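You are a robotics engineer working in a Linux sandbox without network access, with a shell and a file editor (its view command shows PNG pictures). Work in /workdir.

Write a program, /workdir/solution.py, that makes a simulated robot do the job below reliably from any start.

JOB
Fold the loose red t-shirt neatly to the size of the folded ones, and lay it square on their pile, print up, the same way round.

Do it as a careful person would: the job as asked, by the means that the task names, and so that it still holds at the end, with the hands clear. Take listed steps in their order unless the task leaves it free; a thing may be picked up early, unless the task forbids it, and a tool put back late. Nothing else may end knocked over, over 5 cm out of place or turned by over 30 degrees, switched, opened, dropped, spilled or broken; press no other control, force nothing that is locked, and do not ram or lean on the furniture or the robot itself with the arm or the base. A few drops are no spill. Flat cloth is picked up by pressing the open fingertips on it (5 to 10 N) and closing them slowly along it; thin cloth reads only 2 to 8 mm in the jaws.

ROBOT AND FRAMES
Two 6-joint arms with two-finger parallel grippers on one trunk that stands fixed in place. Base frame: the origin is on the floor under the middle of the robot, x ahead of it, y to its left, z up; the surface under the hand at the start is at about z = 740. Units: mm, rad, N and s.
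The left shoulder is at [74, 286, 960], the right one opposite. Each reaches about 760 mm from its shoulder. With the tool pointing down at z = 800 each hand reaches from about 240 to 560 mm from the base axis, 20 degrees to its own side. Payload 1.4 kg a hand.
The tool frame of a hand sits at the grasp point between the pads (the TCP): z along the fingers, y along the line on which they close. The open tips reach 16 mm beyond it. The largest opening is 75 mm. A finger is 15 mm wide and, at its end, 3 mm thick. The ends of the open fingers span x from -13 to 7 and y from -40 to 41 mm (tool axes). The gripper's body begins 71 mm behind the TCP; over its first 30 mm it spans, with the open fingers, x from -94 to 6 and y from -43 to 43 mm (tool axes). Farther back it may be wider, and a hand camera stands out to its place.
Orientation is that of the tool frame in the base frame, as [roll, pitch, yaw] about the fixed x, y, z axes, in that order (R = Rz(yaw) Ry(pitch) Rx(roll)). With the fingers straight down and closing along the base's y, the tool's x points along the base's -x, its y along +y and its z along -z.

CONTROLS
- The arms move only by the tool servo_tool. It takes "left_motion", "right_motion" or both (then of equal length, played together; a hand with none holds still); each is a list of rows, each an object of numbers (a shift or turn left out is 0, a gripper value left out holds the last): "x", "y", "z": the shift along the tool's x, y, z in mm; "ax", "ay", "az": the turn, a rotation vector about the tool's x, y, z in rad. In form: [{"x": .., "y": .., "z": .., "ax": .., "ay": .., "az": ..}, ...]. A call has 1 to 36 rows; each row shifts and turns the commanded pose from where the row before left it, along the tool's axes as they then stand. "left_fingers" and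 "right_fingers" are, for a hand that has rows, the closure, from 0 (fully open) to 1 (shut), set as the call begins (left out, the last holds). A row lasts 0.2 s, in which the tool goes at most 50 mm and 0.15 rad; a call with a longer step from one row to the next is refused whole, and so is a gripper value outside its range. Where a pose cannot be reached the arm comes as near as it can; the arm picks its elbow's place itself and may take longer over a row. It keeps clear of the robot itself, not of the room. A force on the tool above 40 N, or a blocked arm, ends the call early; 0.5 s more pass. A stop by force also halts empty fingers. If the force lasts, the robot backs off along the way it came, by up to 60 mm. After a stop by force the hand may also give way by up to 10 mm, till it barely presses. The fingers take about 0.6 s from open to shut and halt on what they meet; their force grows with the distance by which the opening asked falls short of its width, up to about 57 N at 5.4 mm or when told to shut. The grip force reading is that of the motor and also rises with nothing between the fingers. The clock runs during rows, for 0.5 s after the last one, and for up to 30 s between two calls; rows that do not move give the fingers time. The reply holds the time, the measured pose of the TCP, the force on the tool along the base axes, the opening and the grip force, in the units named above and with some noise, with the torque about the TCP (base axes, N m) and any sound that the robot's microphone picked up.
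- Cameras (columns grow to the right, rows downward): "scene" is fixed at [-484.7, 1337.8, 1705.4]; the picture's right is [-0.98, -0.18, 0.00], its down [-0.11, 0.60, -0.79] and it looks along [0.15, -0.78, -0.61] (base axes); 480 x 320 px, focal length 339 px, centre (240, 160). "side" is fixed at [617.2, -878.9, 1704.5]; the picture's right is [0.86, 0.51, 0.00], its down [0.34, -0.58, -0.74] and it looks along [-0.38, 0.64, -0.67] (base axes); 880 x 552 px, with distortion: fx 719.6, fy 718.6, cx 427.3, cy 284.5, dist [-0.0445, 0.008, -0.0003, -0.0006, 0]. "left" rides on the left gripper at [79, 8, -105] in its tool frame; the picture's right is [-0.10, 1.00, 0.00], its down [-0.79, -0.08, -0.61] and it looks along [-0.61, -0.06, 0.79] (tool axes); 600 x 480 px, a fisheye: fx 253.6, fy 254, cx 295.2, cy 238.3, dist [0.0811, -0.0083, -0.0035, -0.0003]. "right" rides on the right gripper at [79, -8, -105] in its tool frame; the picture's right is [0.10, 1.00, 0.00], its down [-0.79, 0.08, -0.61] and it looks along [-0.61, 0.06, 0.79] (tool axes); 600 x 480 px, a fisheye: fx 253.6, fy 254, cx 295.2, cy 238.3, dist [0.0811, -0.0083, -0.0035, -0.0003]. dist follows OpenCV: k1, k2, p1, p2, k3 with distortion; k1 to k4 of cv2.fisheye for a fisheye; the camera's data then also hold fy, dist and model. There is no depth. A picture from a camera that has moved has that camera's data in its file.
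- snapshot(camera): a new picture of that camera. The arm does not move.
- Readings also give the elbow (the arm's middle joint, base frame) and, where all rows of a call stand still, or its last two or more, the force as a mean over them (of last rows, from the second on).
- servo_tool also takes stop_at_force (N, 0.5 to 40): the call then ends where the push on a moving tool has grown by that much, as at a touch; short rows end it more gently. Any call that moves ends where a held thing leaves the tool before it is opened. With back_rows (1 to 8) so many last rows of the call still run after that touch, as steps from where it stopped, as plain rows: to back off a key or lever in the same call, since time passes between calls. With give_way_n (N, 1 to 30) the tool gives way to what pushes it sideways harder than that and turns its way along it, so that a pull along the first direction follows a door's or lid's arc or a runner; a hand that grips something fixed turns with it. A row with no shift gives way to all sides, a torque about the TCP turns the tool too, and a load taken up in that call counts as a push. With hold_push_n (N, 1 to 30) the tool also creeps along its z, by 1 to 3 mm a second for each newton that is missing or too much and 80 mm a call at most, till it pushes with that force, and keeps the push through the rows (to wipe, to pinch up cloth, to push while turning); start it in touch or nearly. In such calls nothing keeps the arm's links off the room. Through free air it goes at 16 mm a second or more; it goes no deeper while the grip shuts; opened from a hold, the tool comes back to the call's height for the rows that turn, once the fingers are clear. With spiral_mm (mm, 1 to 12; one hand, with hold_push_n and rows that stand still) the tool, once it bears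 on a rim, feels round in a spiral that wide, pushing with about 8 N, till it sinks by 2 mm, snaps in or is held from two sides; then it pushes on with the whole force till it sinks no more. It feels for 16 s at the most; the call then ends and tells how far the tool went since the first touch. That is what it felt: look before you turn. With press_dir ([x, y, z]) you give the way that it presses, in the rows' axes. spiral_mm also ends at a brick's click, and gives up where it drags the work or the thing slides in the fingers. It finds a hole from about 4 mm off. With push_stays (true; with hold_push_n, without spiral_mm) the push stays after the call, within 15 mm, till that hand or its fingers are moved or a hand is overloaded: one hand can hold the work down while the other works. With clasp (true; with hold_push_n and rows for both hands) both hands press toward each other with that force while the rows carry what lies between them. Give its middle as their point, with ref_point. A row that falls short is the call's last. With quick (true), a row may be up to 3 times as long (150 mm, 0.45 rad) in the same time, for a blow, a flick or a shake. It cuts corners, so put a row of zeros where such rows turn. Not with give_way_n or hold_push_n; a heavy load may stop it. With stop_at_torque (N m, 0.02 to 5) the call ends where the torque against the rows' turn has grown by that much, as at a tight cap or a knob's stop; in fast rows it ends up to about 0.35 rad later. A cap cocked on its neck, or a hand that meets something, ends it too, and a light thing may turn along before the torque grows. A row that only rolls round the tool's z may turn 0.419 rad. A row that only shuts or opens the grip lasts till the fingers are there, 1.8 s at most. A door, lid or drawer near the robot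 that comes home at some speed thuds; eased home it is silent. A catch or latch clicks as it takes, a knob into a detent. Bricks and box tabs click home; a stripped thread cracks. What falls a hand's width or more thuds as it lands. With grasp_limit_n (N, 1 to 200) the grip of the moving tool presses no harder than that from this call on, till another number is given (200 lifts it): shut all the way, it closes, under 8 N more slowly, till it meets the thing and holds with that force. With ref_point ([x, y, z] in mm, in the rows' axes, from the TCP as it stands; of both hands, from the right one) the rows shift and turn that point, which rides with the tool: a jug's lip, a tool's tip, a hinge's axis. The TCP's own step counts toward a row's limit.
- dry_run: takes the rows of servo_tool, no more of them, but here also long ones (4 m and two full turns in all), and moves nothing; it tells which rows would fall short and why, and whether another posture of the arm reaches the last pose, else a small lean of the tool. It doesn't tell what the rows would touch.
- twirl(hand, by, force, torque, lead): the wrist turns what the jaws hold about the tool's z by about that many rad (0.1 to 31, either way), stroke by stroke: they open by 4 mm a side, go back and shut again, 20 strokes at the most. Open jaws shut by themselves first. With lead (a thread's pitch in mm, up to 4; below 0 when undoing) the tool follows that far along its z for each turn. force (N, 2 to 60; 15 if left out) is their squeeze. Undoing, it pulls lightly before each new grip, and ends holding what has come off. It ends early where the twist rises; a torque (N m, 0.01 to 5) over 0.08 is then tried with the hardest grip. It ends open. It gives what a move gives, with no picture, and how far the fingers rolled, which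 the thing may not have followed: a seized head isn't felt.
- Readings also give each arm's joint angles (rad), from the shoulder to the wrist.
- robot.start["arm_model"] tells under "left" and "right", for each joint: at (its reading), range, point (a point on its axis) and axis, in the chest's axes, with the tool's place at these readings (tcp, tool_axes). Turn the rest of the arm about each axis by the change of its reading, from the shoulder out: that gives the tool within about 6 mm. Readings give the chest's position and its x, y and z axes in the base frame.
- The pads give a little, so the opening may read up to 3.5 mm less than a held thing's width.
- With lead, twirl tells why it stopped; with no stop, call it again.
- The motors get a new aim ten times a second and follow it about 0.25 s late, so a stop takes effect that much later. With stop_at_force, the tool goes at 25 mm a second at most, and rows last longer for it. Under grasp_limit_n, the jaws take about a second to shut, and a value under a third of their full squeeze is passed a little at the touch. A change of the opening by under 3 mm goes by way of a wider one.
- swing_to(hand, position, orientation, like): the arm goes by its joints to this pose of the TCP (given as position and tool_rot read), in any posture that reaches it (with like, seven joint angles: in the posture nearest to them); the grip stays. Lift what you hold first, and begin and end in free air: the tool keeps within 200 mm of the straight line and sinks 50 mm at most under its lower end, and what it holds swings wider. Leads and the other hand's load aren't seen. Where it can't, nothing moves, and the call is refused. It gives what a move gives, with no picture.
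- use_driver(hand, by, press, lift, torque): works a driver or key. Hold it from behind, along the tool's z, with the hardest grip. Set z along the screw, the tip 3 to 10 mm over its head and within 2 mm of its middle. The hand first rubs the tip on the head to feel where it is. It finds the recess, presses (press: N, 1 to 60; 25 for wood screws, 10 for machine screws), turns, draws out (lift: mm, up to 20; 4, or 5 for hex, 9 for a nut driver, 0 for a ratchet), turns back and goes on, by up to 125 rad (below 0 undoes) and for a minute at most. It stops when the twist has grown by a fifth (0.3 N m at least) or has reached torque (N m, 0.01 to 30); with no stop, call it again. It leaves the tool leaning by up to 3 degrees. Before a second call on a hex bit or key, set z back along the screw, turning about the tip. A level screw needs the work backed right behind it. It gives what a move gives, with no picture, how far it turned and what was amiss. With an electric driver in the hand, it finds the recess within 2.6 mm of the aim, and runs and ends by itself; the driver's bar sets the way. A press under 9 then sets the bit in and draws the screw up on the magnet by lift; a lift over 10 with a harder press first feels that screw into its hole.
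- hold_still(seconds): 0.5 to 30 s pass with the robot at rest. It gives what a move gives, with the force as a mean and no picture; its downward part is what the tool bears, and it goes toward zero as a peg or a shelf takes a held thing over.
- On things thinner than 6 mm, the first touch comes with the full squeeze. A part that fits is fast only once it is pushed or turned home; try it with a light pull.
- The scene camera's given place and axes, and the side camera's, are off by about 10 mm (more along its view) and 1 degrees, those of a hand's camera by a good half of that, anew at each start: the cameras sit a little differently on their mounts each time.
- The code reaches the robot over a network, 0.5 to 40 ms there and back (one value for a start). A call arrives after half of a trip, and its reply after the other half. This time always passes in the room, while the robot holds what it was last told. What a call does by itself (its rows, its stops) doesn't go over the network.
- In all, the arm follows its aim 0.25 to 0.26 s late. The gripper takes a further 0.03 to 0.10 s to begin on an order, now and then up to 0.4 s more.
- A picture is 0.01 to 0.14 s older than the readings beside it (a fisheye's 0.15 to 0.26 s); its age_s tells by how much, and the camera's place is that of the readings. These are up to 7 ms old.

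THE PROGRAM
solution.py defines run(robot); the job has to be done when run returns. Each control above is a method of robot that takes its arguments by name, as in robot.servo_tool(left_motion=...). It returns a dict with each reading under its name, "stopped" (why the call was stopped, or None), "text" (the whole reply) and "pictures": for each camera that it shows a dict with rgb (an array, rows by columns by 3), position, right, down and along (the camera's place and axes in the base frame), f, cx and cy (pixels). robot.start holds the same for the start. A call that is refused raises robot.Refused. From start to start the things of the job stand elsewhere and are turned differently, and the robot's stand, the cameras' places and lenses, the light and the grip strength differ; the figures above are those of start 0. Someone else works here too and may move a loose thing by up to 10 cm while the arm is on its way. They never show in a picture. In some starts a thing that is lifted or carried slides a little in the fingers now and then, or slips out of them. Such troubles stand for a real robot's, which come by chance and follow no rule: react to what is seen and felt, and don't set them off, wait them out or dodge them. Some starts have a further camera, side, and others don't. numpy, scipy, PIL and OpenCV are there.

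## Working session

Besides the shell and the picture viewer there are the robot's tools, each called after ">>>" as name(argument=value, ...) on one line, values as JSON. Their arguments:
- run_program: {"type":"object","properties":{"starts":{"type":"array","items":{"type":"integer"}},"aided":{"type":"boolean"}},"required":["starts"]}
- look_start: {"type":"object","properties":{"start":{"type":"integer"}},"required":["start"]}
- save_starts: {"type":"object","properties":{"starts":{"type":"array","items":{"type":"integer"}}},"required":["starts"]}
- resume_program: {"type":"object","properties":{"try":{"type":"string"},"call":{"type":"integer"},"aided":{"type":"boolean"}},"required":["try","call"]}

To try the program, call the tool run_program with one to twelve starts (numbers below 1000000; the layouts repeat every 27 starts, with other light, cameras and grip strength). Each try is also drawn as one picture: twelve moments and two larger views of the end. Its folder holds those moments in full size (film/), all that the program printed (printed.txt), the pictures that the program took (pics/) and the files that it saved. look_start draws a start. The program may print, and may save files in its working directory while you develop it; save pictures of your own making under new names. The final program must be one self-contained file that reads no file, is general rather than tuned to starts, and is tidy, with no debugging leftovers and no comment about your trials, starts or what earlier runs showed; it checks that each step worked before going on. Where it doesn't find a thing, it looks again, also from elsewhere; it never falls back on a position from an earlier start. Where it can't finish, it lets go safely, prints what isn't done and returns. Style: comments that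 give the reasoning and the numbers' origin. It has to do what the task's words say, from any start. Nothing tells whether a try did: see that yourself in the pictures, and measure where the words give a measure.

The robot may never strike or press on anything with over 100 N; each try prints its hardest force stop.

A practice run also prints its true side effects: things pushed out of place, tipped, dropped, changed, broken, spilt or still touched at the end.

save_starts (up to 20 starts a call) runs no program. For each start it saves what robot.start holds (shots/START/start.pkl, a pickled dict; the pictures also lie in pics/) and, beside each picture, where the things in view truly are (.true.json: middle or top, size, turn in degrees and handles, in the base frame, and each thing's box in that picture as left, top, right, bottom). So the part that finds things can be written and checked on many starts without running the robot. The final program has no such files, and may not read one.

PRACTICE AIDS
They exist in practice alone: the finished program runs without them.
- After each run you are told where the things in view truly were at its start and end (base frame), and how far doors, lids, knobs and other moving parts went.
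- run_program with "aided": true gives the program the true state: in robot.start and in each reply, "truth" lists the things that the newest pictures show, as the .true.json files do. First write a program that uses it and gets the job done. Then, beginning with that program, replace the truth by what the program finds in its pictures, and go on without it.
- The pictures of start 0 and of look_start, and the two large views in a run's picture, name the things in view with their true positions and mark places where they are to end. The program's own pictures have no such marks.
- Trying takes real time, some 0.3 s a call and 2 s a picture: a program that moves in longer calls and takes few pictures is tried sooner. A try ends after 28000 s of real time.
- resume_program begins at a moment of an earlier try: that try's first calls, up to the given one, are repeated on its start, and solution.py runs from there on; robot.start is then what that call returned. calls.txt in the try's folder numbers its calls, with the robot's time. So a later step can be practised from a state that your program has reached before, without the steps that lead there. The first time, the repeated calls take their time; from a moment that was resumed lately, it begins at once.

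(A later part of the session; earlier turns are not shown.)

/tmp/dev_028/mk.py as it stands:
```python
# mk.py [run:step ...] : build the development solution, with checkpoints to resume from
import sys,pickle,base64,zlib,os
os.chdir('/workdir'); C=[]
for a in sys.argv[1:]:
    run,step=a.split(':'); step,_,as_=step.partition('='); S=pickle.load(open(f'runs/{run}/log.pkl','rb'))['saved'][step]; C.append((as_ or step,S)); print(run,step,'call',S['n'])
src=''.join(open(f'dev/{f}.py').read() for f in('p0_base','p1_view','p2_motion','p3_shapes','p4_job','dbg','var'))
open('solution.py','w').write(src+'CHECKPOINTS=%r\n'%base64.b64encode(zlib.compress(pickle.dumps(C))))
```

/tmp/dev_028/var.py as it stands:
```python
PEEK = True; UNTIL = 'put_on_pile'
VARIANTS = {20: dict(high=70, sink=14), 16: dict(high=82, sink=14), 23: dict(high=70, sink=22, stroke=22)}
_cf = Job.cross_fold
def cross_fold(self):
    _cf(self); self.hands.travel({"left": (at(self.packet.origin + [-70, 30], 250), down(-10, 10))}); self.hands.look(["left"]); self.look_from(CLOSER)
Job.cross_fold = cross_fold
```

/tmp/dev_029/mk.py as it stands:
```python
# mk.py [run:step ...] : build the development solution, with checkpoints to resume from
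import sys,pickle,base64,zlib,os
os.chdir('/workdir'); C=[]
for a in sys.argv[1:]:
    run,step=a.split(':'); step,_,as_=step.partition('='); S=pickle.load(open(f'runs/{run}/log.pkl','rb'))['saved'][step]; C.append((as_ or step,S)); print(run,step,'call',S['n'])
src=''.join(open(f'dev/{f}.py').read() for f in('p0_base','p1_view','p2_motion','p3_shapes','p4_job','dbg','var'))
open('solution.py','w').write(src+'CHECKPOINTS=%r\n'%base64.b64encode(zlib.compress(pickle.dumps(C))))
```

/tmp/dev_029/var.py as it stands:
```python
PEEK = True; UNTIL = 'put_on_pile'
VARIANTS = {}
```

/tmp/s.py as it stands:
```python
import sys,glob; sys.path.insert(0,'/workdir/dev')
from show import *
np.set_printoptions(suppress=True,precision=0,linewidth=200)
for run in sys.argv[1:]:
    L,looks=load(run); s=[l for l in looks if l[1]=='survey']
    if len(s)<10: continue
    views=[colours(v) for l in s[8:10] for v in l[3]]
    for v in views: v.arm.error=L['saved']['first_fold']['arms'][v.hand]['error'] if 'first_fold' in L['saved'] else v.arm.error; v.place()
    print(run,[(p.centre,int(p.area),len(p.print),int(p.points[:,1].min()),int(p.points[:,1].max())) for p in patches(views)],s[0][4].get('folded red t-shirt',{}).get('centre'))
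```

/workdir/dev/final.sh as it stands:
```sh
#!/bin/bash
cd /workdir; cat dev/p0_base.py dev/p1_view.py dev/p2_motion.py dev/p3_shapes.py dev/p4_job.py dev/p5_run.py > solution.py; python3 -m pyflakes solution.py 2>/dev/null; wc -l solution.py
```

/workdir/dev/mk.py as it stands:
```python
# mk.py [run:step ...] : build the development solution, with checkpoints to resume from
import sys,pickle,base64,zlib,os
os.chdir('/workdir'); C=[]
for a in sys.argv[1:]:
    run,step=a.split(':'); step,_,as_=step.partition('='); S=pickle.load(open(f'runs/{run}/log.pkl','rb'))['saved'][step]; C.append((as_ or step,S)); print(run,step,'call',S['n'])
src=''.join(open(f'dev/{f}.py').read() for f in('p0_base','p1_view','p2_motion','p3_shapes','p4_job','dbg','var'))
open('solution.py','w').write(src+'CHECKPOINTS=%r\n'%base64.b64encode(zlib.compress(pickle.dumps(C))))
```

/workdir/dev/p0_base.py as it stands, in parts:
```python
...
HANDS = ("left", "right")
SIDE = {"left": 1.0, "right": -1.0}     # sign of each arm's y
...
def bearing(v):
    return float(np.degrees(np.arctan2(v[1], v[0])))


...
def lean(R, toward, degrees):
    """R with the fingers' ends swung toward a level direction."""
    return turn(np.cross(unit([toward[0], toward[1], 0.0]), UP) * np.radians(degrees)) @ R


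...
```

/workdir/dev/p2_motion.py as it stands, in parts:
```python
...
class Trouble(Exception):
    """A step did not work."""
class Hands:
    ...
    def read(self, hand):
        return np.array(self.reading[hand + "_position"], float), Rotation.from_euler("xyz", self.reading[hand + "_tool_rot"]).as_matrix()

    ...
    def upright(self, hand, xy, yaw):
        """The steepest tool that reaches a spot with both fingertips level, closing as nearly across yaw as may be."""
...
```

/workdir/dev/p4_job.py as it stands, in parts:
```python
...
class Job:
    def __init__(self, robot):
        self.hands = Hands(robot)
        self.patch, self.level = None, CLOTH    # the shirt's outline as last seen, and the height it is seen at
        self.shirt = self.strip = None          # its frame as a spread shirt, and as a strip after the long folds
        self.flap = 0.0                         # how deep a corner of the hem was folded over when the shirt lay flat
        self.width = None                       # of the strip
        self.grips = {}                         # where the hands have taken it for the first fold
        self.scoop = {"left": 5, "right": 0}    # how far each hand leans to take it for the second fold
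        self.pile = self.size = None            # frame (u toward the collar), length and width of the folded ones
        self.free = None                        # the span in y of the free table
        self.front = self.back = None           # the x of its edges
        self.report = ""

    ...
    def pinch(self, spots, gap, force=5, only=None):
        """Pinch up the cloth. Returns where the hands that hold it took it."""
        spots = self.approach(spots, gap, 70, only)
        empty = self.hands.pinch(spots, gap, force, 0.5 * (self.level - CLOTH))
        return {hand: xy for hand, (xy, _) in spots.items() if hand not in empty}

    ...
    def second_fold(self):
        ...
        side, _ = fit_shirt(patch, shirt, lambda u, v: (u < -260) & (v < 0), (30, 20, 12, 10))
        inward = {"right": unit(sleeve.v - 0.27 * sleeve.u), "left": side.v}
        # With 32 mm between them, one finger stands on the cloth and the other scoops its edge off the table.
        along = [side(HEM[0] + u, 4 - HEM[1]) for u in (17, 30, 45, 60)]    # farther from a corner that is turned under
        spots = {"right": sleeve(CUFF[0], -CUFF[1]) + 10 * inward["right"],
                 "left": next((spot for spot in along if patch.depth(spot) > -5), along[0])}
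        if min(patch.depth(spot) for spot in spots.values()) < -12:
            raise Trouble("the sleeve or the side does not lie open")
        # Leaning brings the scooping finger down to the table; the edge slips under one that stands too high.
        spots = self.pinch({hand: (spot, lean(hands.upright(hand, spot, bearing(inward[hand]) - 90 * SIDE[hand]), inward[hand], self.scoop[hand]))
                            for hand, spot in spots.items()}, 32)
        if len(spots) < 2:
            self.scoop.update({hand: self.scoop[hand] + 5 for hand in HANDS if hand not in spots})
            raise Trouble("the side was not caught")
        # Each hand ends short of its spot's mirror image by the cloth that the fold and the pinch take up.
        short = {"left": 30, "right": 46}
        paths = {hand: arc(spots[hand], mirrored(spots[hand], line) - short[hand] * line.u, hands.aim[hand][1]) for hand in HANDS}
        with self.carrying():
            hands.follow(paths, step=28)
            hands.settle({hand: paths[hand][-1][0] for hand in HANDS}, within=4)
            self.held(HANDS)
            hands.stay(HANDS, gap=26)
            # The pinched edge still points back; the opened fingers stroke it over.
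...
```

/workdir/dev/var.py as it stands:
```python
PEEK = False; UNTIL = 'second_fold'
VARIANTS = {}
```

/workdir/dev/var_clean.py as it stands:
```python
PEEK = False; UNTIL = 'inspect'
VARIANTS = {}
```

>>> resume_program(try="059_start96", call=158)

```text
start 96: the program ran to its end; ended at 217 s after 18 calls; force stops 0; side effects: none; picture: runs/061_start96/film.png
truly, at the start (base frame, mm): red t-shirt middle [438.0, 30.0, 744.0], its own corners (two of the hem, then the upper outer ends) [[222.0, 193.0, 756.0], [421.0, -70.0, 749.0], [567.0, -205.0, 743.0], [500.0, 79.0, 749.0]], the middle of its top edge [630.0, 55.0, 742.0], 82% lying open; folded red t-shirt middle [362.0, -412.0, 771.0], turned -84.0 degrees; red tape gun middle [406.0, 435.0, 769.0], turned 0.0 degrees; folded red t-shirt middle [374.0, -404.0, 750.0], turned -86.0 degrees
truly, at the end (base frame, mm): red t-shirt middle [517.0, -17.0, 748.0], its own corners (two of the hem, then the upper outer ends) [[478.0, 205.0, 757.0], [538.0, 202.0, 757.0], [453.0, -135.0, 747.0], [550.0, -112.0, 757.0]], the middle of its top edge [541.0, -204.0, 742.0], 50% lying open; folded red t-shirt middle [362.0, -412.0, 771.0], turned -84.0 degrees; folded red t-shirt middle [374.0, -404.0, 750.0], turned -86.0 degrees; red tape gun middle [406.0, 435.0, 769.0], turned 0.0 degrees
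truly, parts that move: brown carton right bottom flap turns from 90 (shut) to 0 (open) degrees: -0 at the start, -0 to -0 on the way, -0 at the end; brown carton back wall turns from 90 (shut) to 0 (open) degrees: 178 at the start, 178 to 178 on the way, 178 at the end; brown carton back bottom flap turns from 90 (shut) to 0 (open) degrees: 0 at the start, 0 to 0 on the way, 0 at the end; brown carton back top flap turns from 90 (shut) to 0 (open) degrees: 0 at the start, 0 to 0 on the way, 0 at the end; brown carton right wall turns from 90 (shut) to 0 (open) degrees: 2 at the start, 2 to 2 on the way, 2 at the end
```

```bash
cd /workdir; for r in 060_start103 061_start96; do cat runs/$r/trace.txt | cut -c1-230; done
```

```text
resumed second_fold -1 ['stopped', 'text', 'clock', 'left_position', 'left_tool_rot', 'left_force', 'left_wrist_torque', 'left_finger_gap', 'left_finger_force', 'left_joint angles', 'left_elbow', 'right_position', 'right_tool_rot'
layout -1 {}
== second_fold after call 47
    fit_shirt@second_fold  [ 532. -207.] -93.7 699.0
    straight_edge@second_fold  [625.   2.] -2.1
    fit_shirt@second_fold  [ 528. -201.] -90.2 270.0
    fit_shirt@second_fold  [ 528. -211.] -94.2 285.0
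    fit_shirt@second_fold  [ 544. -206.] -92.6 240.0
 48 t=170.4 r=   2 second_fold.pinch.approach.travel | l n7 [394 161  87] off[ 4  0 12] F[1 0 1] g32.0 | r n7 [ 282 -100   89] off[ 2  2 14] F[-1  0  1] g32.0 
    drift@approach [ 279.8 -102.5] [1.  0.5]
    drift@approach [390.  161.7] [3.1 2.3]
 51 t=172.0 r=   7 second_fold.pinch.pinch.touch.travel | l n2 [396 160  28] off[ 2 -3 11] F[1 1 1] g32.0 | r n2 [285 -95  30] off[ 4  6 13] F[0 1 0] g32.0 
 52 t=173.2 r=  10 second_fold.pinch.pinch.touch.settle | l n3 [393 163  16] off[ 2 -4 11] F[0 0 0] g32.0 | r n3 [ 280 -101   15] off[ 3  7 11] F[1 0 1] g32.0 
 53 t=175.3 r=  22 second_fold.pinch.pinch.touch.stay.stay | l n8 [395 162   0] off[ 4 -4 -5] F[-2  0  6] g32.0 | r n8 [ 281 -100    3] off[3 7 0] F[-1  1  5] g31.9 
 54 t=177.8 r=  42 second_fold.pinch.pinch.stay.stay | l n1 [402 162   1] off[11 -5 -5] F[-1  0  7] g1.9 | r n1 [287 -99   3] off[9 9 0] F[0 0 7] g2.3 
 55 t=178.6 r=  47 second_fold.pinch.pinch.lift_off | l n1 [393 167   5] off[ 2 -1 -8] F[ 0 -1  0] g1.9 | r n1 [ 280 -105   11] off[ 2  3 -5] F[ 1  1 -1] g2.2 
 56 t=181.8 r=  74 second_fold | l n13 [477 161  25] off[-2  0  5] F[-2  1  0] g1.9 | r n13 [ 556 -107   32] off[ 0  4 12] F[-2  0  1] g2.2 
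 57 t=182.9 r=  82 second_fold.settle | l n2 [480 160  23] off[-1 -1  7] F[-1  1  0] g1.9 | r n2 [ 557 -112   22] off[ 1  4 12] F[-2 -1  0] g2.2 
 58 t=183.8 r=  87 second_fold.stay.stay | l n1 [480 160  22] off[-1 -1  6] F[-1  0 -1] g25.9 | r n1 [ 557 -112   22] off[ 1  3 12] F[0 0 0] g26.2 
 59 t=185.0 r=  93 second_fold | l n2 [504 158  26] off[ 1 -2  8] F[-3  2  2] g25.9 | r n2 [ 579 -113   21] off[1 3 9] F[0 0 0] g26.2 
 60 t=187.4 r= 100 second_fold.see.look_from.travel | l n9 [379 221 295] off[-1  1 -5] F[ 0  0 -1] g25.9 | r n9 [ 381 -226  301] off[ 1 -6  1] F[ 2 -1  1] g26.2 
    rectangle@second_fold  [519.   5.] -91.2 [427.  186.7]
    side picture, call 63
    {'back': 798.0, 'flap': 0.0, 'level': 12.0, 'shirt': ([532.0, -207.0], -93.7), 'strip': ([519.0, 5.0], -91.2), 'pile': ([420.0, -365.0], 15.8), 'size': [213.6, 180.9], 'free': [-255.0, 421.0], 'front': 196.0}
    result 
resumed second_fold -1 ['stopped', 'text', 'clock', 'left_position', 'left_tool_rot', 'left_force', 'left_wrist_torque', 'left_finger_gap', 'left_finger_force', 'left_joint angles', 'left_elbow', 'right_position', 'right_tool_rot'
layout -1 {}
== second_fold after call 47
    fit_shirt@second_fold  [ 558. -209.] -86.3 777.0
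    straight_edge@second_fold  [619.   9.] 1.6
    fit_shirt@second_fold  [ 548. -205.] -84.9 240.0
    fit_shirt@second_fold  [ 558. -212.] -87.0 243.0
    fit_shirt@second_fold  [ 535. -211.] -90.3 330.0
 48 t=197.8 r=   2 second_fold.pinch.approach.travel | l n8 [368 190  86] off[ 2 -3 10] F[1 1 1] g31.5 | r n8 [ 300 -129   81] off[1 6 6] F[ 0 -1  1] g32.2 
    drift@approach [ 298.2 -134.8] [0.5 1.2]
    drift@approach [366.2 193.4] [ 1.3 -2.4]
 51 t=199.5 r=   8 second_fold.pinch.pinch.touch.travel | l n2 [369 186  29] off[ 2 -4 12] F[0 0 0] g31.5 | r n2 [ 300 -128   27] off[ 1  6 10] F[1 0 0] g32.0 
 52 t=200.4 r=  11 second_fold.pinch.pinch.touch.settle | l n2 [369 188  15] off[ 3 -7 10] F[0 0 1] g31.5 | r n2 [ 299 -132   14] off[0 7 8] F[0 0 0] g32.0 
 53 t=201.1 r=  14 second_fold.pinch.pinch.touch.settle | l n1 [365 192  12] off[ 1 -6  8] F[ 0 -1  0] g31.5 | r n1 [ 299 -135   13] off[0 7 8] F[1 1 0] g32.0 
 54 t=201.9 r=  18 second_fold.pinch.pinch.touch.settle | l n1 [364 192  12] off[-2 -5  6] F[0 0 0] g31.5 | r n1 [ 299 -136   13] off[0 5 7] F[-1 -1  0] g32.0 
 55 t=204.0 r=  30 second_fold.pinch.pinch.touch.stay.stay | l n8 [367 192   1] off[ 0 -5 -4] F[-2  0  6] g31.7 | r n8 [ 300 -136    4] off[ 1  5 -2] F[-1 -1  6] g32.0 
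 56 t=206.8 r=  47 second_fold.pinch.pinch.stay.stay | l n1 [376 192   2] off[ 9 -5 -4] F[0 0 6] g1.8 | r n1 [ 307 -133    4] off[ 8  8 -1] F[-1  0  6] g1.8 
 57 t=207.7 r=  53 second_fold.pinch.pinch.lift_off | l n1 [368 196  10] off[ 2 -1 -4] F[ 1 -1 -1] g1.6 | r n1 [ 300 -141   13] off[ 0  0 -2] F[ 0  0 -2] g1.8 
 58 t=210.9 r=  73 second_fold | l n12 [480 194  23] off[-3  0  3] F[-2 -1  1] g1.6 | r n12 [ 550 -121   24] off[-3  6  4] F[1 1 1] g1.8 
 59 t=211.6 r=  77 second_fold.settle | l n1 [481 194  21] off[-3 -1  4] F[-1  1  0] g1.6 | r n1 [ 555 -126   22] off[-1  5  6] F[-3 -1  1] g1.8 
 60 t=212.6 r=  82 second_fold.stay.stay | l n1 [482 195  22] off[-2  0  4] F[-1  0  1] g25.8 | r n1 [ 557 -126   22] off[0 6 6] F[-2 -1  0] g25.8 
 61 t=213.5 r=  88 second_fold | l n2 [505 194  23] off[-1 -1  4] F[-3  2 -1] g25.8 | r n2 [ 576 -126   21] off[-2  5  4] F[-2 -2  1] g25.8 
 62 t=215.9 r=  92 second_fold.see.look_from.travel | l n9 [381 221 296] off[ 2  1 -3] F[0 0 0] g25.8 | r n9 [ 386 -219  300] off[6 1 0] F[1 0 0] g25.8 
    rectangle@second_fold  [515.   1.] -89.3 [425.4 186. ]
    side picture, call 65
    {'back': 790.0, 'flap': 0.0, 'level': 12.0, 'shirt': ([558.0, -209.0], -86.3), 'strip': ([515.0, 1.0], -89.3), 'pile': ([354.0, -412.0], 5.4), 'size': [215.8, 182.3], 'free': [-309.0, 381.0], 'front': 194.0}
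    result 
```

```bash
cd /workdir; cat >> dev/var.py <<'E'
_sf = Job.second_fold
def sf(self):
    if not hasattr(self, 'once'): self.once = 1; self.scoop = {'left': 0, 'right': 0}
    _sf(self)
sf.__name__ = 'second_fold'; Job.second_fold = sf
E
python3 dev/mk.py 058_start103:end=second_fold 059_start96:end=second_fold
```

```text
058_start103 end call 47
059_start96 end call 47
```

>>> resume_program(try="058_start103", call=140)

```text
start 103: the program ran to its end; ended at 209 s after 32 calls; force stops 0; side effects: none; picture: runs/062_start103/film.png
truly, at the start (base frame, mm): red t-shirt middle [411.0, 95.0, 744.0], its own corners (two of the hem, then the upper outer ends) [[239.0, 305.0, 756.0], [372.0, 2.0, 749.0], [482.0, -163.0, 743.0], [483.0, 129.0, 749.0]], the middle of its top edge [603.0, 76.0, 742.0], 82% lying open; folded red t-shirt middle [425.0, -365.0, 771.0], turned -74.0 degrees; folded red t-shirt middle [435.0, -353.0, 750.0], turned -77.0 degrees; red tape gun middle [406.0, 485.0, 769.0], turned 0.0 degrees
truly, at the end (base frame, mm): red t-shirt middle [516.0, -9.0, 747.0], its own corners (two of the hem, then the upper outer ends) [[446.0, 179.0, 755.0], [550.0, 210.0, 756.0], [453.0, -124.0, 746.0], [577.0, -114.0, 757.0]], the middle of its top edge [514.0, -201.0, 742.0], 49% lying open; folded red t-shirt middle [425.0, -365.0, 771.0], turned -74.0 degrees; folded red t-shirt middle [435.0, -353.0, 750.0], turned -77.0 degrees; red tape gun middle [406.0, 485.0, 769.0], turned 0.0 degrees
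```

>>> resume_program(try="059_start96", call=158)

```text
start 96: the program ran to its end; ended at 215 s after 16 calls; force stops 0; side effects: none; picture: runs/063_start96/film.png
truly, at the start (base frame, mm): red t-shirt middle [438.0, 30.0, 744.0], its own corners (two of the hem, then the upper outer ends) [[222.0, 193.0, 756.0], [421.0, -70.0, 749.0], [567.0, -205.0, 743.0], [500.0, 79.0, 749.0]], the middle of its top edge [630.0, 55.0, 742.0], 82% lying open; folded red t-shirt middle [362.0, -412.0, 771.0], turned -84.0 degrees; red tape gun middle [406.0, 435.0, 769.0], turned 0.0 degrees; folded red t-shirt middle [374.0, -404.0, 750.0], turned -86.0 degrees
truly, at the end (base frame, mm): red t-shirt middle [516.0, -15.0, 748.0], its own corners (two of the hem, then the upper outer ends) [[487.0, 204.0, 757.0], [532.0, 203.0, 756.0], [449.0, -133.0, 748.0], [563.0, -114.0, 759.0]], the middle of its top edge [536.0, -203.0, 742.0], 49% lying open; folded red t-shirt middle [362.0, -412.0, 771.0], turned -84.0 degrees; folded red t-shirt middle [374.0, -404.0, 750.0], turned -86.0 degrees; red tape gun middle [406.0, 435.0, 769.0], turned 0.0 degrees
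truly, parts that move: brown carton right wall turns from 90 (shut) to 0 (open) degrees: 2 at the start, 2 to 2 on the way, 2 at the end; brown carton right bottom flap turns from 90 (shut) to 0 (open) degrees: -0 at the start, -0 to -0 on the way, -0 at the end
```

```bash
cd /workdir; for r in 062_start103 063_start96; do grep "stay\|lift_off\|TROU\|rect" runs/$r/trace.txt | cut -c1-230; done; python3 dev/show.py a 4 1.0 'second_fold' 060_start103 061_start96 062_start103 063_start96; sed -n 1,40p dev/show.py
```

```text
 53 t=175.2 r=  20 sf.second_fold.pinch.pinch.touch.stay.stay | l n8 [394 163   1] off[ 3 -3 -4] F[0 1 5] g31.9 | r n8 [ 281 -100    3] off[ 3  7 -1] F[-1  0  6] g31.9 
 54 t=180.8 r=  51 sf.second_fold.pinch.pinch.stay.stay | l n1 [401 164   1] off[10 -3 -5] F[ 0 -1  6] g0.0 | r n1 [287 -99   3] off[ 9  8 -1] F[-2  0  5] g2.3 
 55 t=181.7 r=  57 sf.second_fold.pinch.pinch.lift_off | l n1 [389 166   6] off[-1  0 -7] F[ 3 -1 -1] g0.0 | r n1 [ 282 -104   12] off[ 4  3 -4] F[ 1  0 -1] g2.2 
    TROUBLE the side was not caught
 56 t=182.7 r=  62 let_go.stay.stay | l n1 [389 167   7] off[ 0  0 -2] F[ 1 -2  0] g30.0 
 58 t=184.3 r=  71 let_go.stay.stay | r n1 [ 280 -104   13] off[-2  0 -1] F[1 0 0] g30.2 
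 69 t=196.4 r= 107 sf.second_fold.pinch.pinch.touch.stay.stay | l n8 [390 178   0] off[ 5 -2 -8] F[-2  0  6] g32.0 | r n8 [ 272 -103    3] off[-2  4 -7] F[-2  0  5] g32.2 
 70 t=198.8 r= 125 sf.second_fold.pinch.pinch.stay.stay | l n1 [398 178   0] off[12 -2 -8] F[-2  0  5] g2.2 | r n1 [ 278 -101    3] off[ 4  6 -7] F[-1  0  5] g2.3 
 71 t=199.6 r= 131 sf.second_fold.pinch.pinch.lift_off | l n1 [388 182   4] off[ 3  1 -8] F[ 0  0 -1] g2.2 | r n1 [ 272 -107   11] off[-1  0 -4] F[ 0  1 -1] g2.3 
 74 t=204.7 r= 164 sf.second_fold.stay.stay | l n1 [477 175  22] off[0 0 8] F[-1  0  1] g26.2 | r n1 [ 556 -113   20] off[-3  3  8] F[-3 -1  0] g26.3 
    rectangle@second_fold  [515.   3.] -90.4 [427.5 181.9]
 53 t=203.0 r=  23 sf.second_fold.pinch.pinch.touch.stay.stay | l n8 [369 189   2] off[ 3 -6 -2] F[-2  0  6] g31.5 | r n8 [ 300 -131    4] off[ 2  7 -1] F[-1  0  7] g32.0 
 54 t=205.8 r=  41 sf.second_fold.pinch.pinch.stay.stay | l n1 [376 189   1] off[11 -6 -2] F[-1  0  7] g2.3 | r n1 [ 308 -128    4] off[ 9 10  0] F[1 0 6] g2.3 
 55 t=206.5 r=  47 sf.second_fold.pinch.pinch.lift_off | l n1 [367 193   8] off[ 2 -1 -5] F[ 1 -1 -1] g2.1 | r n1 [ 300 -137   13] off[ 1  2 -2] F[1 0 0] g2.1 
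 58 t=211.2 r=  80 sf.second_fold.stay.stay | l n1 [483 194  21] off[-1  0  5] F[-1  0  0] g26.0 | r n1 [ 558 -123   20] off[-1  3  4] F[-4 -2  0] g26.0 
    rectangle@second_fold  [514.   2.] -88.8 [426.4 177.8]
# show.py out cols mm_per_px regex runs... : plan views of a run's looks ("step k" matched by regex); env BOX=x0,x1,y0,y1  H=height RAW=1
import sys,re,os,pickle
exec(''.join(open('/workdir/dev/%s.py'%f).read() for f in('p0_base','p1_view','p2_motion','p3_shapes')))
def load(run):
    L=pickle.load(open(f'/workdir/runs/{run}/log.pkl','rb')); out=[]
    for k,step,tag,n,vs,truth in L['views']:
        views=[]
        for d in vs:
            arm=Arm.__new__(Arm); arm.__dict__.update(L['arms'][d['hand']]); v=View.__new__(View); v.__dict__.update(d); v.arm=arm; v.rgb=cv2.imdecode(d['rgb'],1); v.place(); views.append(v)
        out.append((k,step,n,views,truth))
    return L,out
def colours(v):
    r,g,b=cv2.split(cv2.GaussianBlur(v.rgb.astype(np.float32),(0,0),0.9)); v.red=(r-g)/(r+g+14); v.blue=(b-r)/(b+r+14)-(0.65*getattr(v.arm,'table_blue',.12)-0.025); v.light=g; return v
def ortho(v,h,X,Y):
    cells=np.stack(np.meshgrid(X,Y,[TABLE+h],indexing='ij'),-1)[:,:,0]
    px=v.project(cells).astype(np.float32); free=cv2.remap(v.unhidden().astype(np.float32),px,None,cv2.INTER_LINEAR)>.99
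    d=np.linalg.norm(cells-v.position,axis=-1); im=cv2.remap(v.rgb,px,None,cv2.INTER_CUBIC).astype(np.float32)
    red=(im[...,0]>1.5*im[...,1])&free
    if red.sum()>50: im*=200/np.percentile(im[...,0][red],70)
    return np.clip(im,0,255).astype(np.uint8),np.where(free,d/(v.position[2]-TABLE)*d,1e9)
def mosaic(views,h,box,s):
    X=np.arange(box[1],box[0],-s); Y=np.arange(box[3],box[2],-s); o=[ortho(v,h,X,Y) for v in views]
    w=np.array([a[1] for a in o]); im=np.take_along_axis(np.array([a[0] for a in o]),w.argmin(0)[None,...,None],0)[0]; im[w.min(0)>1e8]=0
    im=np.ascontiguousarray(im[...,::-1])
    for x in range(0,900,100):
        for y in range(-800,700,100):
            c=(int((box[3]-y)/s),int((box[1]-x)/s)); cv2.drawMarker(im,c,(0,255,255) if y==0 and x==400 else (255,255,255),cv2.MARKER_CROSS,5)
    return im
def sheet(ims,cols,out):
    H=max(i.shape[0] for i in ims); W=max(i.shape[1] for i in ims); ims=[np.pad(i,((0,H-i.shape[0]+2),(0,W-i.shape[1]+2),(0,0))) for i in ims]
    while len(ims)%cols: ims.append(ims[0]*0)
    cv2.imwrite(out,np.vstack([np.hstack(ims[i:i+cols]) for i in range(0,len(ims),cols)]))
if __name__=='__main__':
    out,cols,s,rx=sys.argv[1],int(sys.argv[2]),float(sys.argv[3]),sys.argv[4]; ims=[]
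    box=[float(x) for x in os.environ.get('BOX','130,760,-340,380').split(',')]
    for run in sys.argv[5:]:
        L,looks=load(run); last={}
        for k,step,n,views,truth in looks: last[step]=k
        for k,step,n,views,truth in looks:
            name=f"{step} {k}"+(' last' if last[step]==k else '')
```

```bash
cd /workdir; BOX=330,700,-260,280 python3 dev/show.py a 2 0.7 'second_fold.*last' 060_start103 062_start103 061_start96 063_start96
```

```text
(no output)
```

View /workdir/view/a.png

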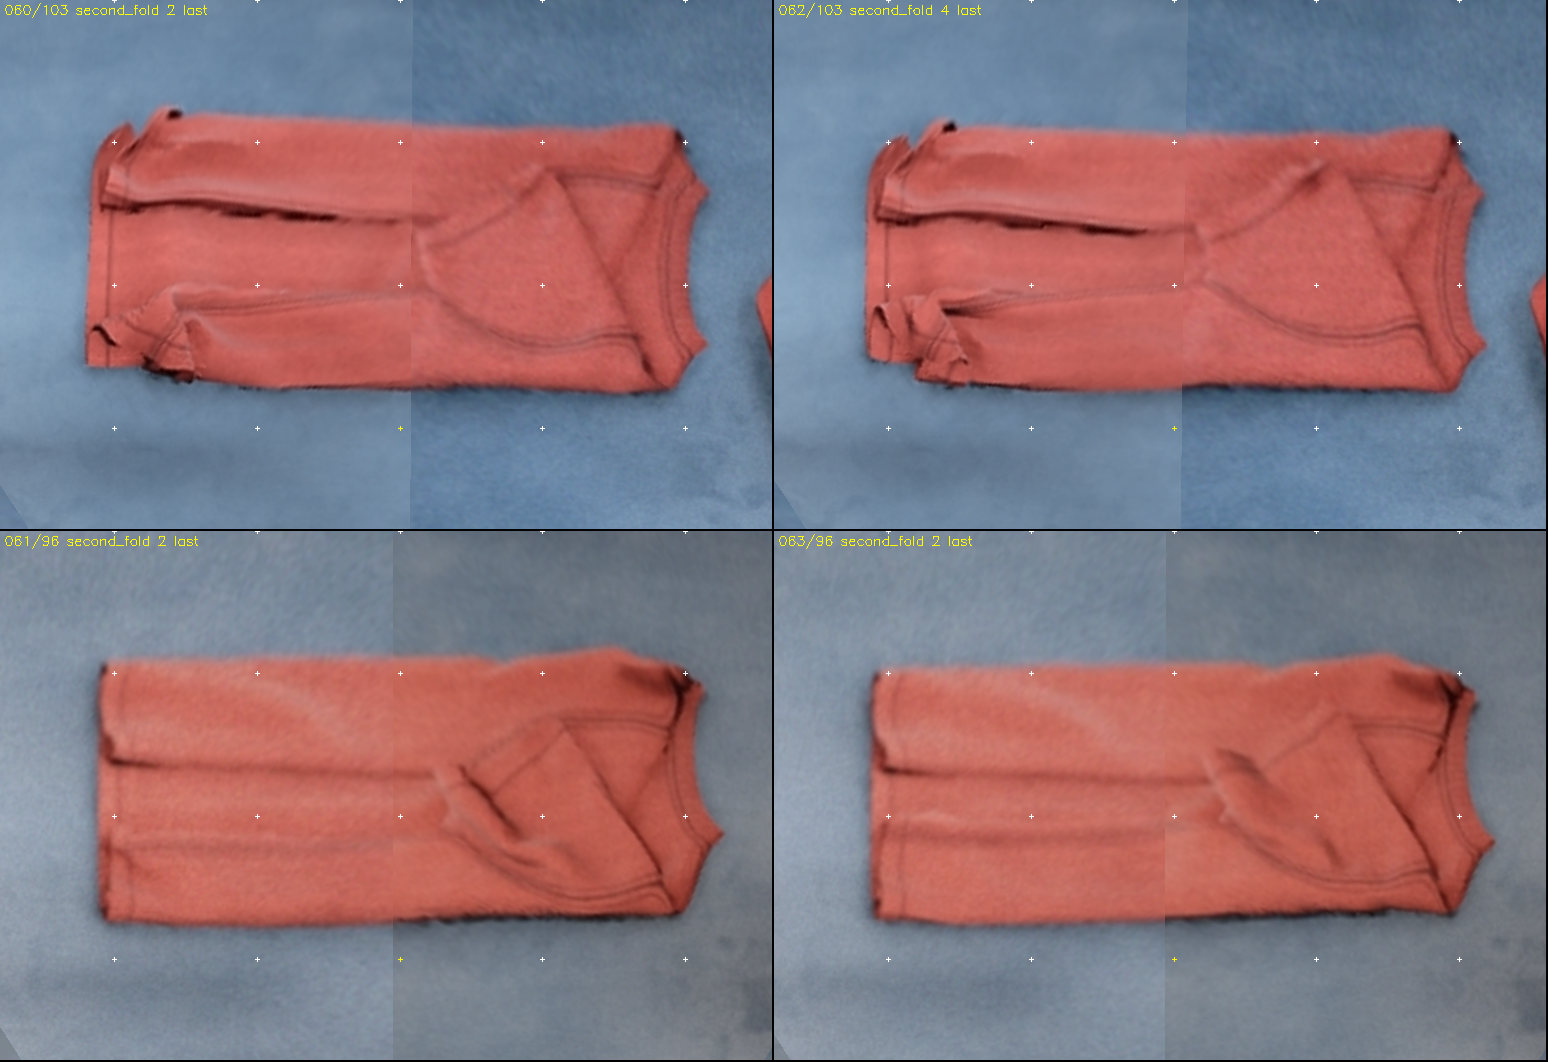

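```bash
cd /workdir; python3 - <<'E'
p='dev/p4_job.py'; s=open(p).read()
old=s[s.index("        # Leaning brings the scooping finger down"):s.index("        # Each hand ends short of its spot's mirror image")]
new='''        for hand, misses in self.misses.items():
            # The edge slips under a scooping finger that stands too high: after a miss, the hand leans and bites deeper.
            R = hands.upright(hand, spots[hand], bearing(inward[hand]) - 90 * SIDE[hand])
            spots[hand] = spots[hand] + 3 * misses * inward[hand], lean(R, inward[hand], 5 * misses)
        spots = self.pinch(spots, {hand: 32 + 6 * misses for hand, misses in self.misses.items()})
        if len(spots) < len(HANDS):
            self.misses = {hand: misses + (hand not in spots) for hand, misses in self.misses.items()}
            raise Trouble("the side was not caught")
'''
s=s.replace(old,new)
s=s.replace('''        self.scoop = {"left": 5, "right": 0}    # how far each hand leans to take it for the second fold
''','''        self.misses = dict.fromkeys(HANDS, 0)   # how often each has come up empty at the second fold
''')
open(p,'w').write(s)
E
cp dev/var_clean.py dev/var.py; sed -i "s/UNTIL = 'inspect'/UNTIL = 'second_fold'/" dev/var.py
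cat >> dev/var.py <<'E'
MISS = 1
_sf = Job.second_fold
def sf(self):
    if not hasattr(self, 'once'): self.once = 1; self.misses = {'left': MISS, 'right': MISS}
    _sf(self)
sf.__name__ = 'second_fold'; Job.second_fold = sf
E
python3 dev/mk.py 058_start103:end=second_fold 059_start96:end=second_fold
```

```text
058_start103 end call 47
059_start96 end call 47
```

>>> resume_program(try="058_start103", call=140)

```text
start 103: the program ran to its end; ended at 188 s after 15 calls; force stops 0; side effects: none; picture: runs/064_start103/film.png
truly, at the start (base frame, mm): red t-shirt middle [411.0, 95.0, 744.0], its own corners (two of the hem, then the upper outer ends) [[239.0, 305.0, 756.0], [372.0, 2.0, 749.0], [482.0, -163.0, 743.0], [483.0, 129.0, 749.0]], the middle of its top edge [603.0, 76.0, 742.0], 82% lying open; folded red t-shirt middle [425.0, -365.0, 771.0], turned -74.0 degrees; folded red t-shirt middle [435.0, -353.0, 750.0], turned -77.0 degrees; red tape gun middle [406.0, 485.0, 769.0], turned 0.0 degrees
truly, at the end (base frame, mm): red t-shirt middle [519.0, -5.0, 747.0], its own corners (two of the hem, then the upper outer ends) [[441.0, 187.0, 761.0], [559.0, 213.0, 756.0], [458.0, -119.0, 746.0], [563.0, -111.0, 758.0]], the middle of its top edge [516.0, -198.0, 742.0], 52% lying open; folded red t-shirt middle [425.0, -365.0, 771.0], turned -74.0 degrees; folded red t-shirt middle [435.0, -353.0, 750.0], turned -77.0 degrees; red tape gun middle [406.0, 485.0, 769.0], turned 0.0 degrees
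```

>>> resume_program(try="059_start96", call=158)

```text
start 96: the program ran to its end; ended at 220 s after 16 calls; force stops 0; side effects: none; picture: runs/065_start96/film.png
truly, at the start (base frame, mm): red t-shirt middle [438.0, 30.0, 744.0], its own corners (two of the hem, then the upper outer ends) [[222.0, 193.0, 756.0], [421.0, -70.0, 749.0], [567.0, -205.0, 743.0], [500.0, 79.0, 749.0]], the middle of its top edge [630.0, 55.0, 742.0], 82% lying open; folded red t-shirt middle [362.0, -412.0, 771.0], turned -84.0 degrees; red tape gun middle [406.0, 435.0, 769.0], turned 0.0 degrees; folded red t-shirt middle [374.0, -404.0, 750.0], turned -86.0 degrees
truly, at the end (base frame, mm): red t-shirt middle [518.0, -14.0, 748.0], its own corners (two of the hem, then the upper outer ends) [[499.0, 203.0, 753.0], [532.0, 206.0, 757.0], [450.0, -130.0, 750.0], [550.0, -123.0, 760.0]], the middle of its top edge [537.0, -201.0, 742.0], 48% lying open; folded red t-shirt middle [362.0, -412.0, 771.0], turned -84.0 degrees; folded red t-shirt middle [374.0, -404.0, 750.0], turned -86.0 degrees; red tape gun middle [406.0, 435.0, 769.0], turned 0.0 degrees
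truly, parts that move: brown carton right wall turns from 90 (shut) to 0 (open) degrees: 2 at the start, 2 to 2 on the way, 2 at the end; brown carton right bottom flap turns from 90 (shut) to 0 (open) degrees: -0 at the start, -0 to -0 on the way, -0 at the end
```

```bash
cd /workdir; sed -i 's/^MISS = 1/MISS = 2/' dev/var.py; python3 dev/mk.py 058_start103:end=second_fold 059_start96:end=second_fold
```

```text
058_start103 end call 47
059_start96 end call 47
```

>>> resume_program(try="058_start103", call=140)

```text
start 103: the program ran to its end; ended at 188 s after 15 calls; force stops 0; side effects: none; picture: runs/066_start103/film.png
truly, at the start (base frame, mm): red t-shirt middle [411.0, 95.0, 744.0], its own corners (two of the hem, then the upper outer ends) [[239.0, 305.0, 756.0], [372.0, 2.0, 749.0], [482.0, -163.0, 743.0], [483.0, 129.0, 749.0]], the middle of its top edge [603.0, 76.0, 742.0], 82% lying open; folded red t-shirt middle [425.0, -365.0, 771.0], turned -74.0 degrees; folded red t-shirt middle [435.0, -353.0, 750.0], turned -77.0 degrees; red tape gun middle [406.0, 485.0, 769.0], turned 0.0 degrees
truly, at the end (base frame, mm): red t-shirt middle [523.0, -7.0, 747.0], its own corners (two of the hem, then the upper outer ends) [[446.0, 187.0, 762.0], [565.0, 213.0, 756.0], [465.0, -122.0, 746.0], [558.0, -113.0, 758.0]], the middle of its top edge [524.0, -200.0, 742.0], 53% lying open; folded red t-shirt middle [425.0, -365.0, 771.0], turned -74.0 degrees; folded red t-shirt middle [435.0, -353.0, 750.0], turned -77.0 degrees; red tape gun middle [406.0, 485.0, 769.0], turned 0.0 degrees
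```

>>> resume_program(try="059_start96", call=158)

```text
start 96: the program ran to its end; ended at 215 s after 16 calls; force stops 0; side effects: none; picture: runs/067_start96/film.png
truly, at the start (base frame, mm): red t-shirt middle [438.0, 30.0, 744.0], its own corners (two of the hem, then the upper outer ends) [[222.0, 193.0, 756.0], [421.0, -70.0, 749.0], [567.0, -205.0, 743.0], [500.0, 79.0, 749.0]], the middle of its top edge [630.0, 55.0, 742.0], 82% lying open; folded red t-shirt middle [362.0, -412.0, 771.0], turned -84.0 degrees; red tape gun middle [406.0, 435.0, 769.0], turned 0.0 degrees; folded red t-shirt middle [374.0, -404.0, 750.0], turned -86.0 degrees
truly, at the end (base frame, mm): red t-shirt middle [519.0, -15.0, 748.0], its own corners (two of the hem, then the upper outer ends) [[489.0, 204.0, 750.0], [537.0, 203.0, 755.0], [449.0, -130.0, 749.0], [552.0, -124.0, 757.0]], the middle of its top edge [536.0, -203.0, 742.0], 48% lying open; folded red t-shirt middle [362.0, -412.0, 771.0], turned -84.0 degrees; folded red t-shirt middle [374.0, -404.0, 750.0], turned -86.0 degrees; red tape gun middle [406.0, 435.0, 769.0], turned 0.0 degrees
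truly, parts that move: brown carton right wall turns from 90 (shut) to 0 (open) degrees: 2 at the start, 2 to 2 on the way, 2 at the end; brown carton right bottom flap turns from 90 (shut) to 0 (open) degrees: -0 at the start, -0 to -0 on the way, -0 at the end
```

```bash
cd /workdir; R="064_start103 065_start96 066_start103 067_start96"; for r in $R; do echo $r; grep "stay\|lift_off\|TROU\|rect" runs/$r/trace.txt | cut -c1-230; done; BOX=330,700,-260,280 python3 dev/show.py a 2 0.7 'second_fold.*last' $R
```

```text
064_start103
 53 t=175.8 r=  27 sf.second_fold.pinch.pinch.touch.stay.stay | l n8 [397 163   1] off[ 3 -4 -5] F[0 0 6] g38.0 | r n8 [ 284 -100    4] off[4 7 0] F[-1  1  5] g38.0 
 54 t=178.4 r=  48 sf.second_fold.pinch.pinch.stay.stay | l n1 [404 163   0] off[10 -4 -5] F[-2  0  6] g2.4 | r n1 [ 288 -100    3] off[ 7  7 -1] F[0 0 6] g2.3 
 55 t=179.2 r=  55 sf.second_fold.pinch.pinch.lift_off | l n1 [395 166   5] off[ 1 -1 -7] F[ 1 -1 -1] g2.4 | r n1 [ 284 -103   13] off[ 4  4 -2] F[0 1 0] g2.3 
 57 t=183.3 r=  83 sf.second_fold.stay.stay | l n1 [476 161  25] off[0 0 5] F[0 0 0] g26.4 | r n1 [ 552 -111   26] off[-1  0  6] F[-1  0  0] g26.3 
    rectangle@second_fold  [519.   6.] -91.2 [428.2 189.2]
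065_start96
 53 t=202.7 r=  25 sf.second_fold.pinch.pinch.touch.stay.stay | l n8 [371 189   2] off[ 3 -6 -1] F[-1 -1  6] g37.7 | r n8 [ 304 -129    4] off[ 2  7 -2] F[-1  1  8] g38.2 
 54 t=205.5 r=  47 sf.second_fold.pinch.pinch.stay.stay | l n1 [377 189   1] off[ 8 -6 -2] F[-1  0  6] g3.2 | r n1 [ 312 -127    4] off[10 10 -1] F[-1  0  5] g2.3 
 55 t=206.3 r=  53 sf.second_fold.pinch.pinch.lift_off | l n1 [368 194   9] off[ 0 -2 -5] F[ 1  0 -1] g3.0 | r n1 [ 306 -134   15] off[ 4  3 -1] F[0 1 0] g2.3 
 58 t=215.6 r= 112 sf.second_fold.stay.stay | l n1 [482 193  22] off[ 3 -1  7] F[-2 -1  1] g26.0 | r n1 [ 553 -123   20] off[-3  1  3] F[-1  0  1] g26.2 
    rectangle@second_fold  [516.   4.] -88.8 [426.6 173.5]
066_start103
 53 t=175.9 r=  22 sf.second_fold.pinch.pinch.touch.stay.stay | l n8 [401 163   3] off[ 4 -4 -3] F[-3  0  6] g44.2 | r n8 [ 287 -100    6] off[3 7 2] F[-2  1  5] g44.0 
 54 t=178.8 r=  42 sf.second_fold.pinch.pinch.stay.stay | l n1 [410 162   0] off[12 -4 -5] F[-1  1  6] g2.6 | r n1 [291 -99   3] off[ 7  8 -1] F[-2  0  5] g2.3 
 55 t=179.5 r=  49 sf.second_fold.pinch.pinch.lift_off | l n1 [401 166   5] off[ 4 -1 -7] F[ 1 -1 -1] g2.6 | r n1 [ 286 -104   13] off[ 2  3 -2] F[ 1  1 -1] g2.3 
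 57 t=183.5 r=  81 sf.second_fold.stay.stay | l n1 [471 161  24] off[-2  0  4] F[-1  1  1] g25.4 | r n1 [ 550 -109   25] off[0 1 5] F[0 1 0] g26.3 
    rectangle@second_fold  [522.   5.] -91.2 [429.5 196.7]
067_start96
 53 t=202.8 r=  19 sf.second_fold.pinch.pinch.touch.stay.stay | l n8 [376 188   4] off[ 4 -7  1] F[-2 -1  7] g43.7 | r n8 [ 307 -128    7] off[1 7 1] F[-2  0  6] g44.2 
 54 t=205.9 r=  36 sf.second_fold.pinch.pinch.stay.stay | l n1 [382 189   1] off[ 9 -6 -3] F[-2  1  6] g2.5 | r n1 [ 315 -125    4] off[ 9 10 -1] F[-2  1  6] g2.5 
 55 t=206.7 r=  43 sf.second_fold.pinch.pinch.lift_off | l n1 [374 194   9] off[ 2 -2 -5] F[ 1  0 -1] g2.5 | r n1 [ 309 -132   14] off[ 3  4 -1] F[ 0  1 -2] g2.5 
 58 t=211.2 r=  77 sf.second_fold.stay.stay | l n1 [479 193  23] off[ 3 -1  7] F[-1 -1  1] g26.5 | r n1 [ 550 -121   21] off[-2  2  4] F[-1 -1  1] g26.5 
    rectangle@second_fold  [517.   3.] -89.3 [425.5 175.5]
```

View /workdir/view/a.png

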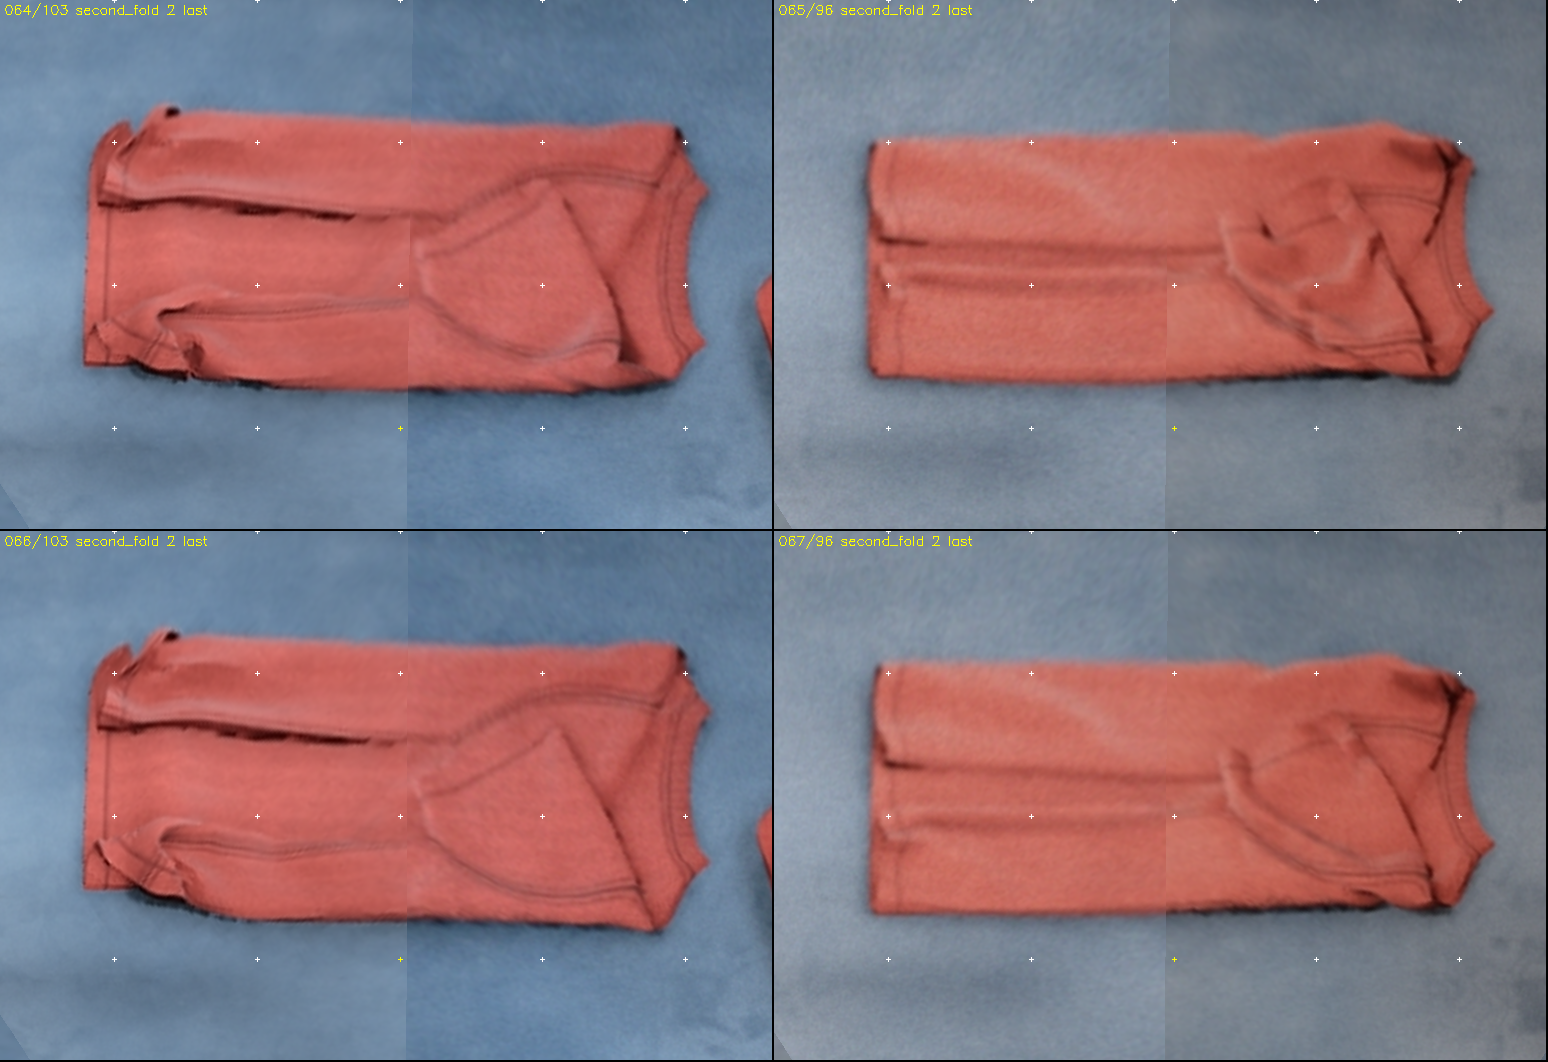

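```bash
cd /workdir; sed -n 14,22p runs/065_start96/trace.txt | cut -c1-220; cp dev/var_clean.py dev/var.py; python3 dev/mk.py; python3 -c "import ast;ast.parse(open('solution.py').read())"
```

```text
 53 t=202.7 r=  25 sf.second_fold.pinch.pinch.touch.stay.stay | l n8 [371 189   2] off[ 3 -6 -1] F[-1 -1  6] g37.7 | r n8 [ 304 -129    4] off[ 2  7 -2] F[-1  1  8] g38.2 
 54 t=205.5 r=  47 sf.second_fold.pinch.pinch.stay.stay | l n1 [377 189   1] off[ 8 -6 -2] F[-1  0  6] g3.2 | r n1 [ 312 -127    4] off[10 10 -1] F[-1  0  5] g2.3 
 55 t=206.3 r=  53 sf.second_fold.pinch.pinch.lift_off | l n1 [368 194   9] off[ 0 -2 -5] F[ 1  0 -1] g3.0 | r n1 [ 306 -134   15] off[ 4  3 -1] F[0 1 0] g2.3 
 56 t=209.3 r=  73 sf.second_fold | l n12 [480 194  26] off[0 0 6] F[-2  0  0] g3.0 | r n12 [ 543 -125   22] off[-6 -1  3] F[-4 -1  1] g2.3 
 57 t=210.1 r=  79 sf.second_fold.settle | l n1 [482 193  22] off[ 3 -1  7] F[-1  0 -1] g3.0 | r n1 [ 552 -122   20] off[-3  1  3] F[-3 -2  1] g2.3 
 58 t=215.6 r= 112 sf.second_fold.stay.stay | l n1 [482 193  22] off[ 3 -1  7] F[-2 -1  1] g26.0 | r n1 [ 553 -123   20] off[-3  1  3] F[-1  0  1] g26.2 
 59 t=216.8 r= 118 sf.second_fold | l n2 [503 195  24] off[2 0 7] F[-2  0  0] g26.0 | r n2 [ 575 -120   23] off[-2  3  3] F[-4 -1  0] g26.2 
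 60 t=219.2 r= 125 sf.second_fold.see.look_from.travel | l n9 [383 224 295] off[ 3  4 -5] F[-2 -1 -1] g26.0 | r n9 [ 383 -219  296] off[ 3  1 -3] F[ 0 -1  0] g26.2 
    rectangle@second_fold  [516.   4.] -88.8 [426.6 173.5]
```

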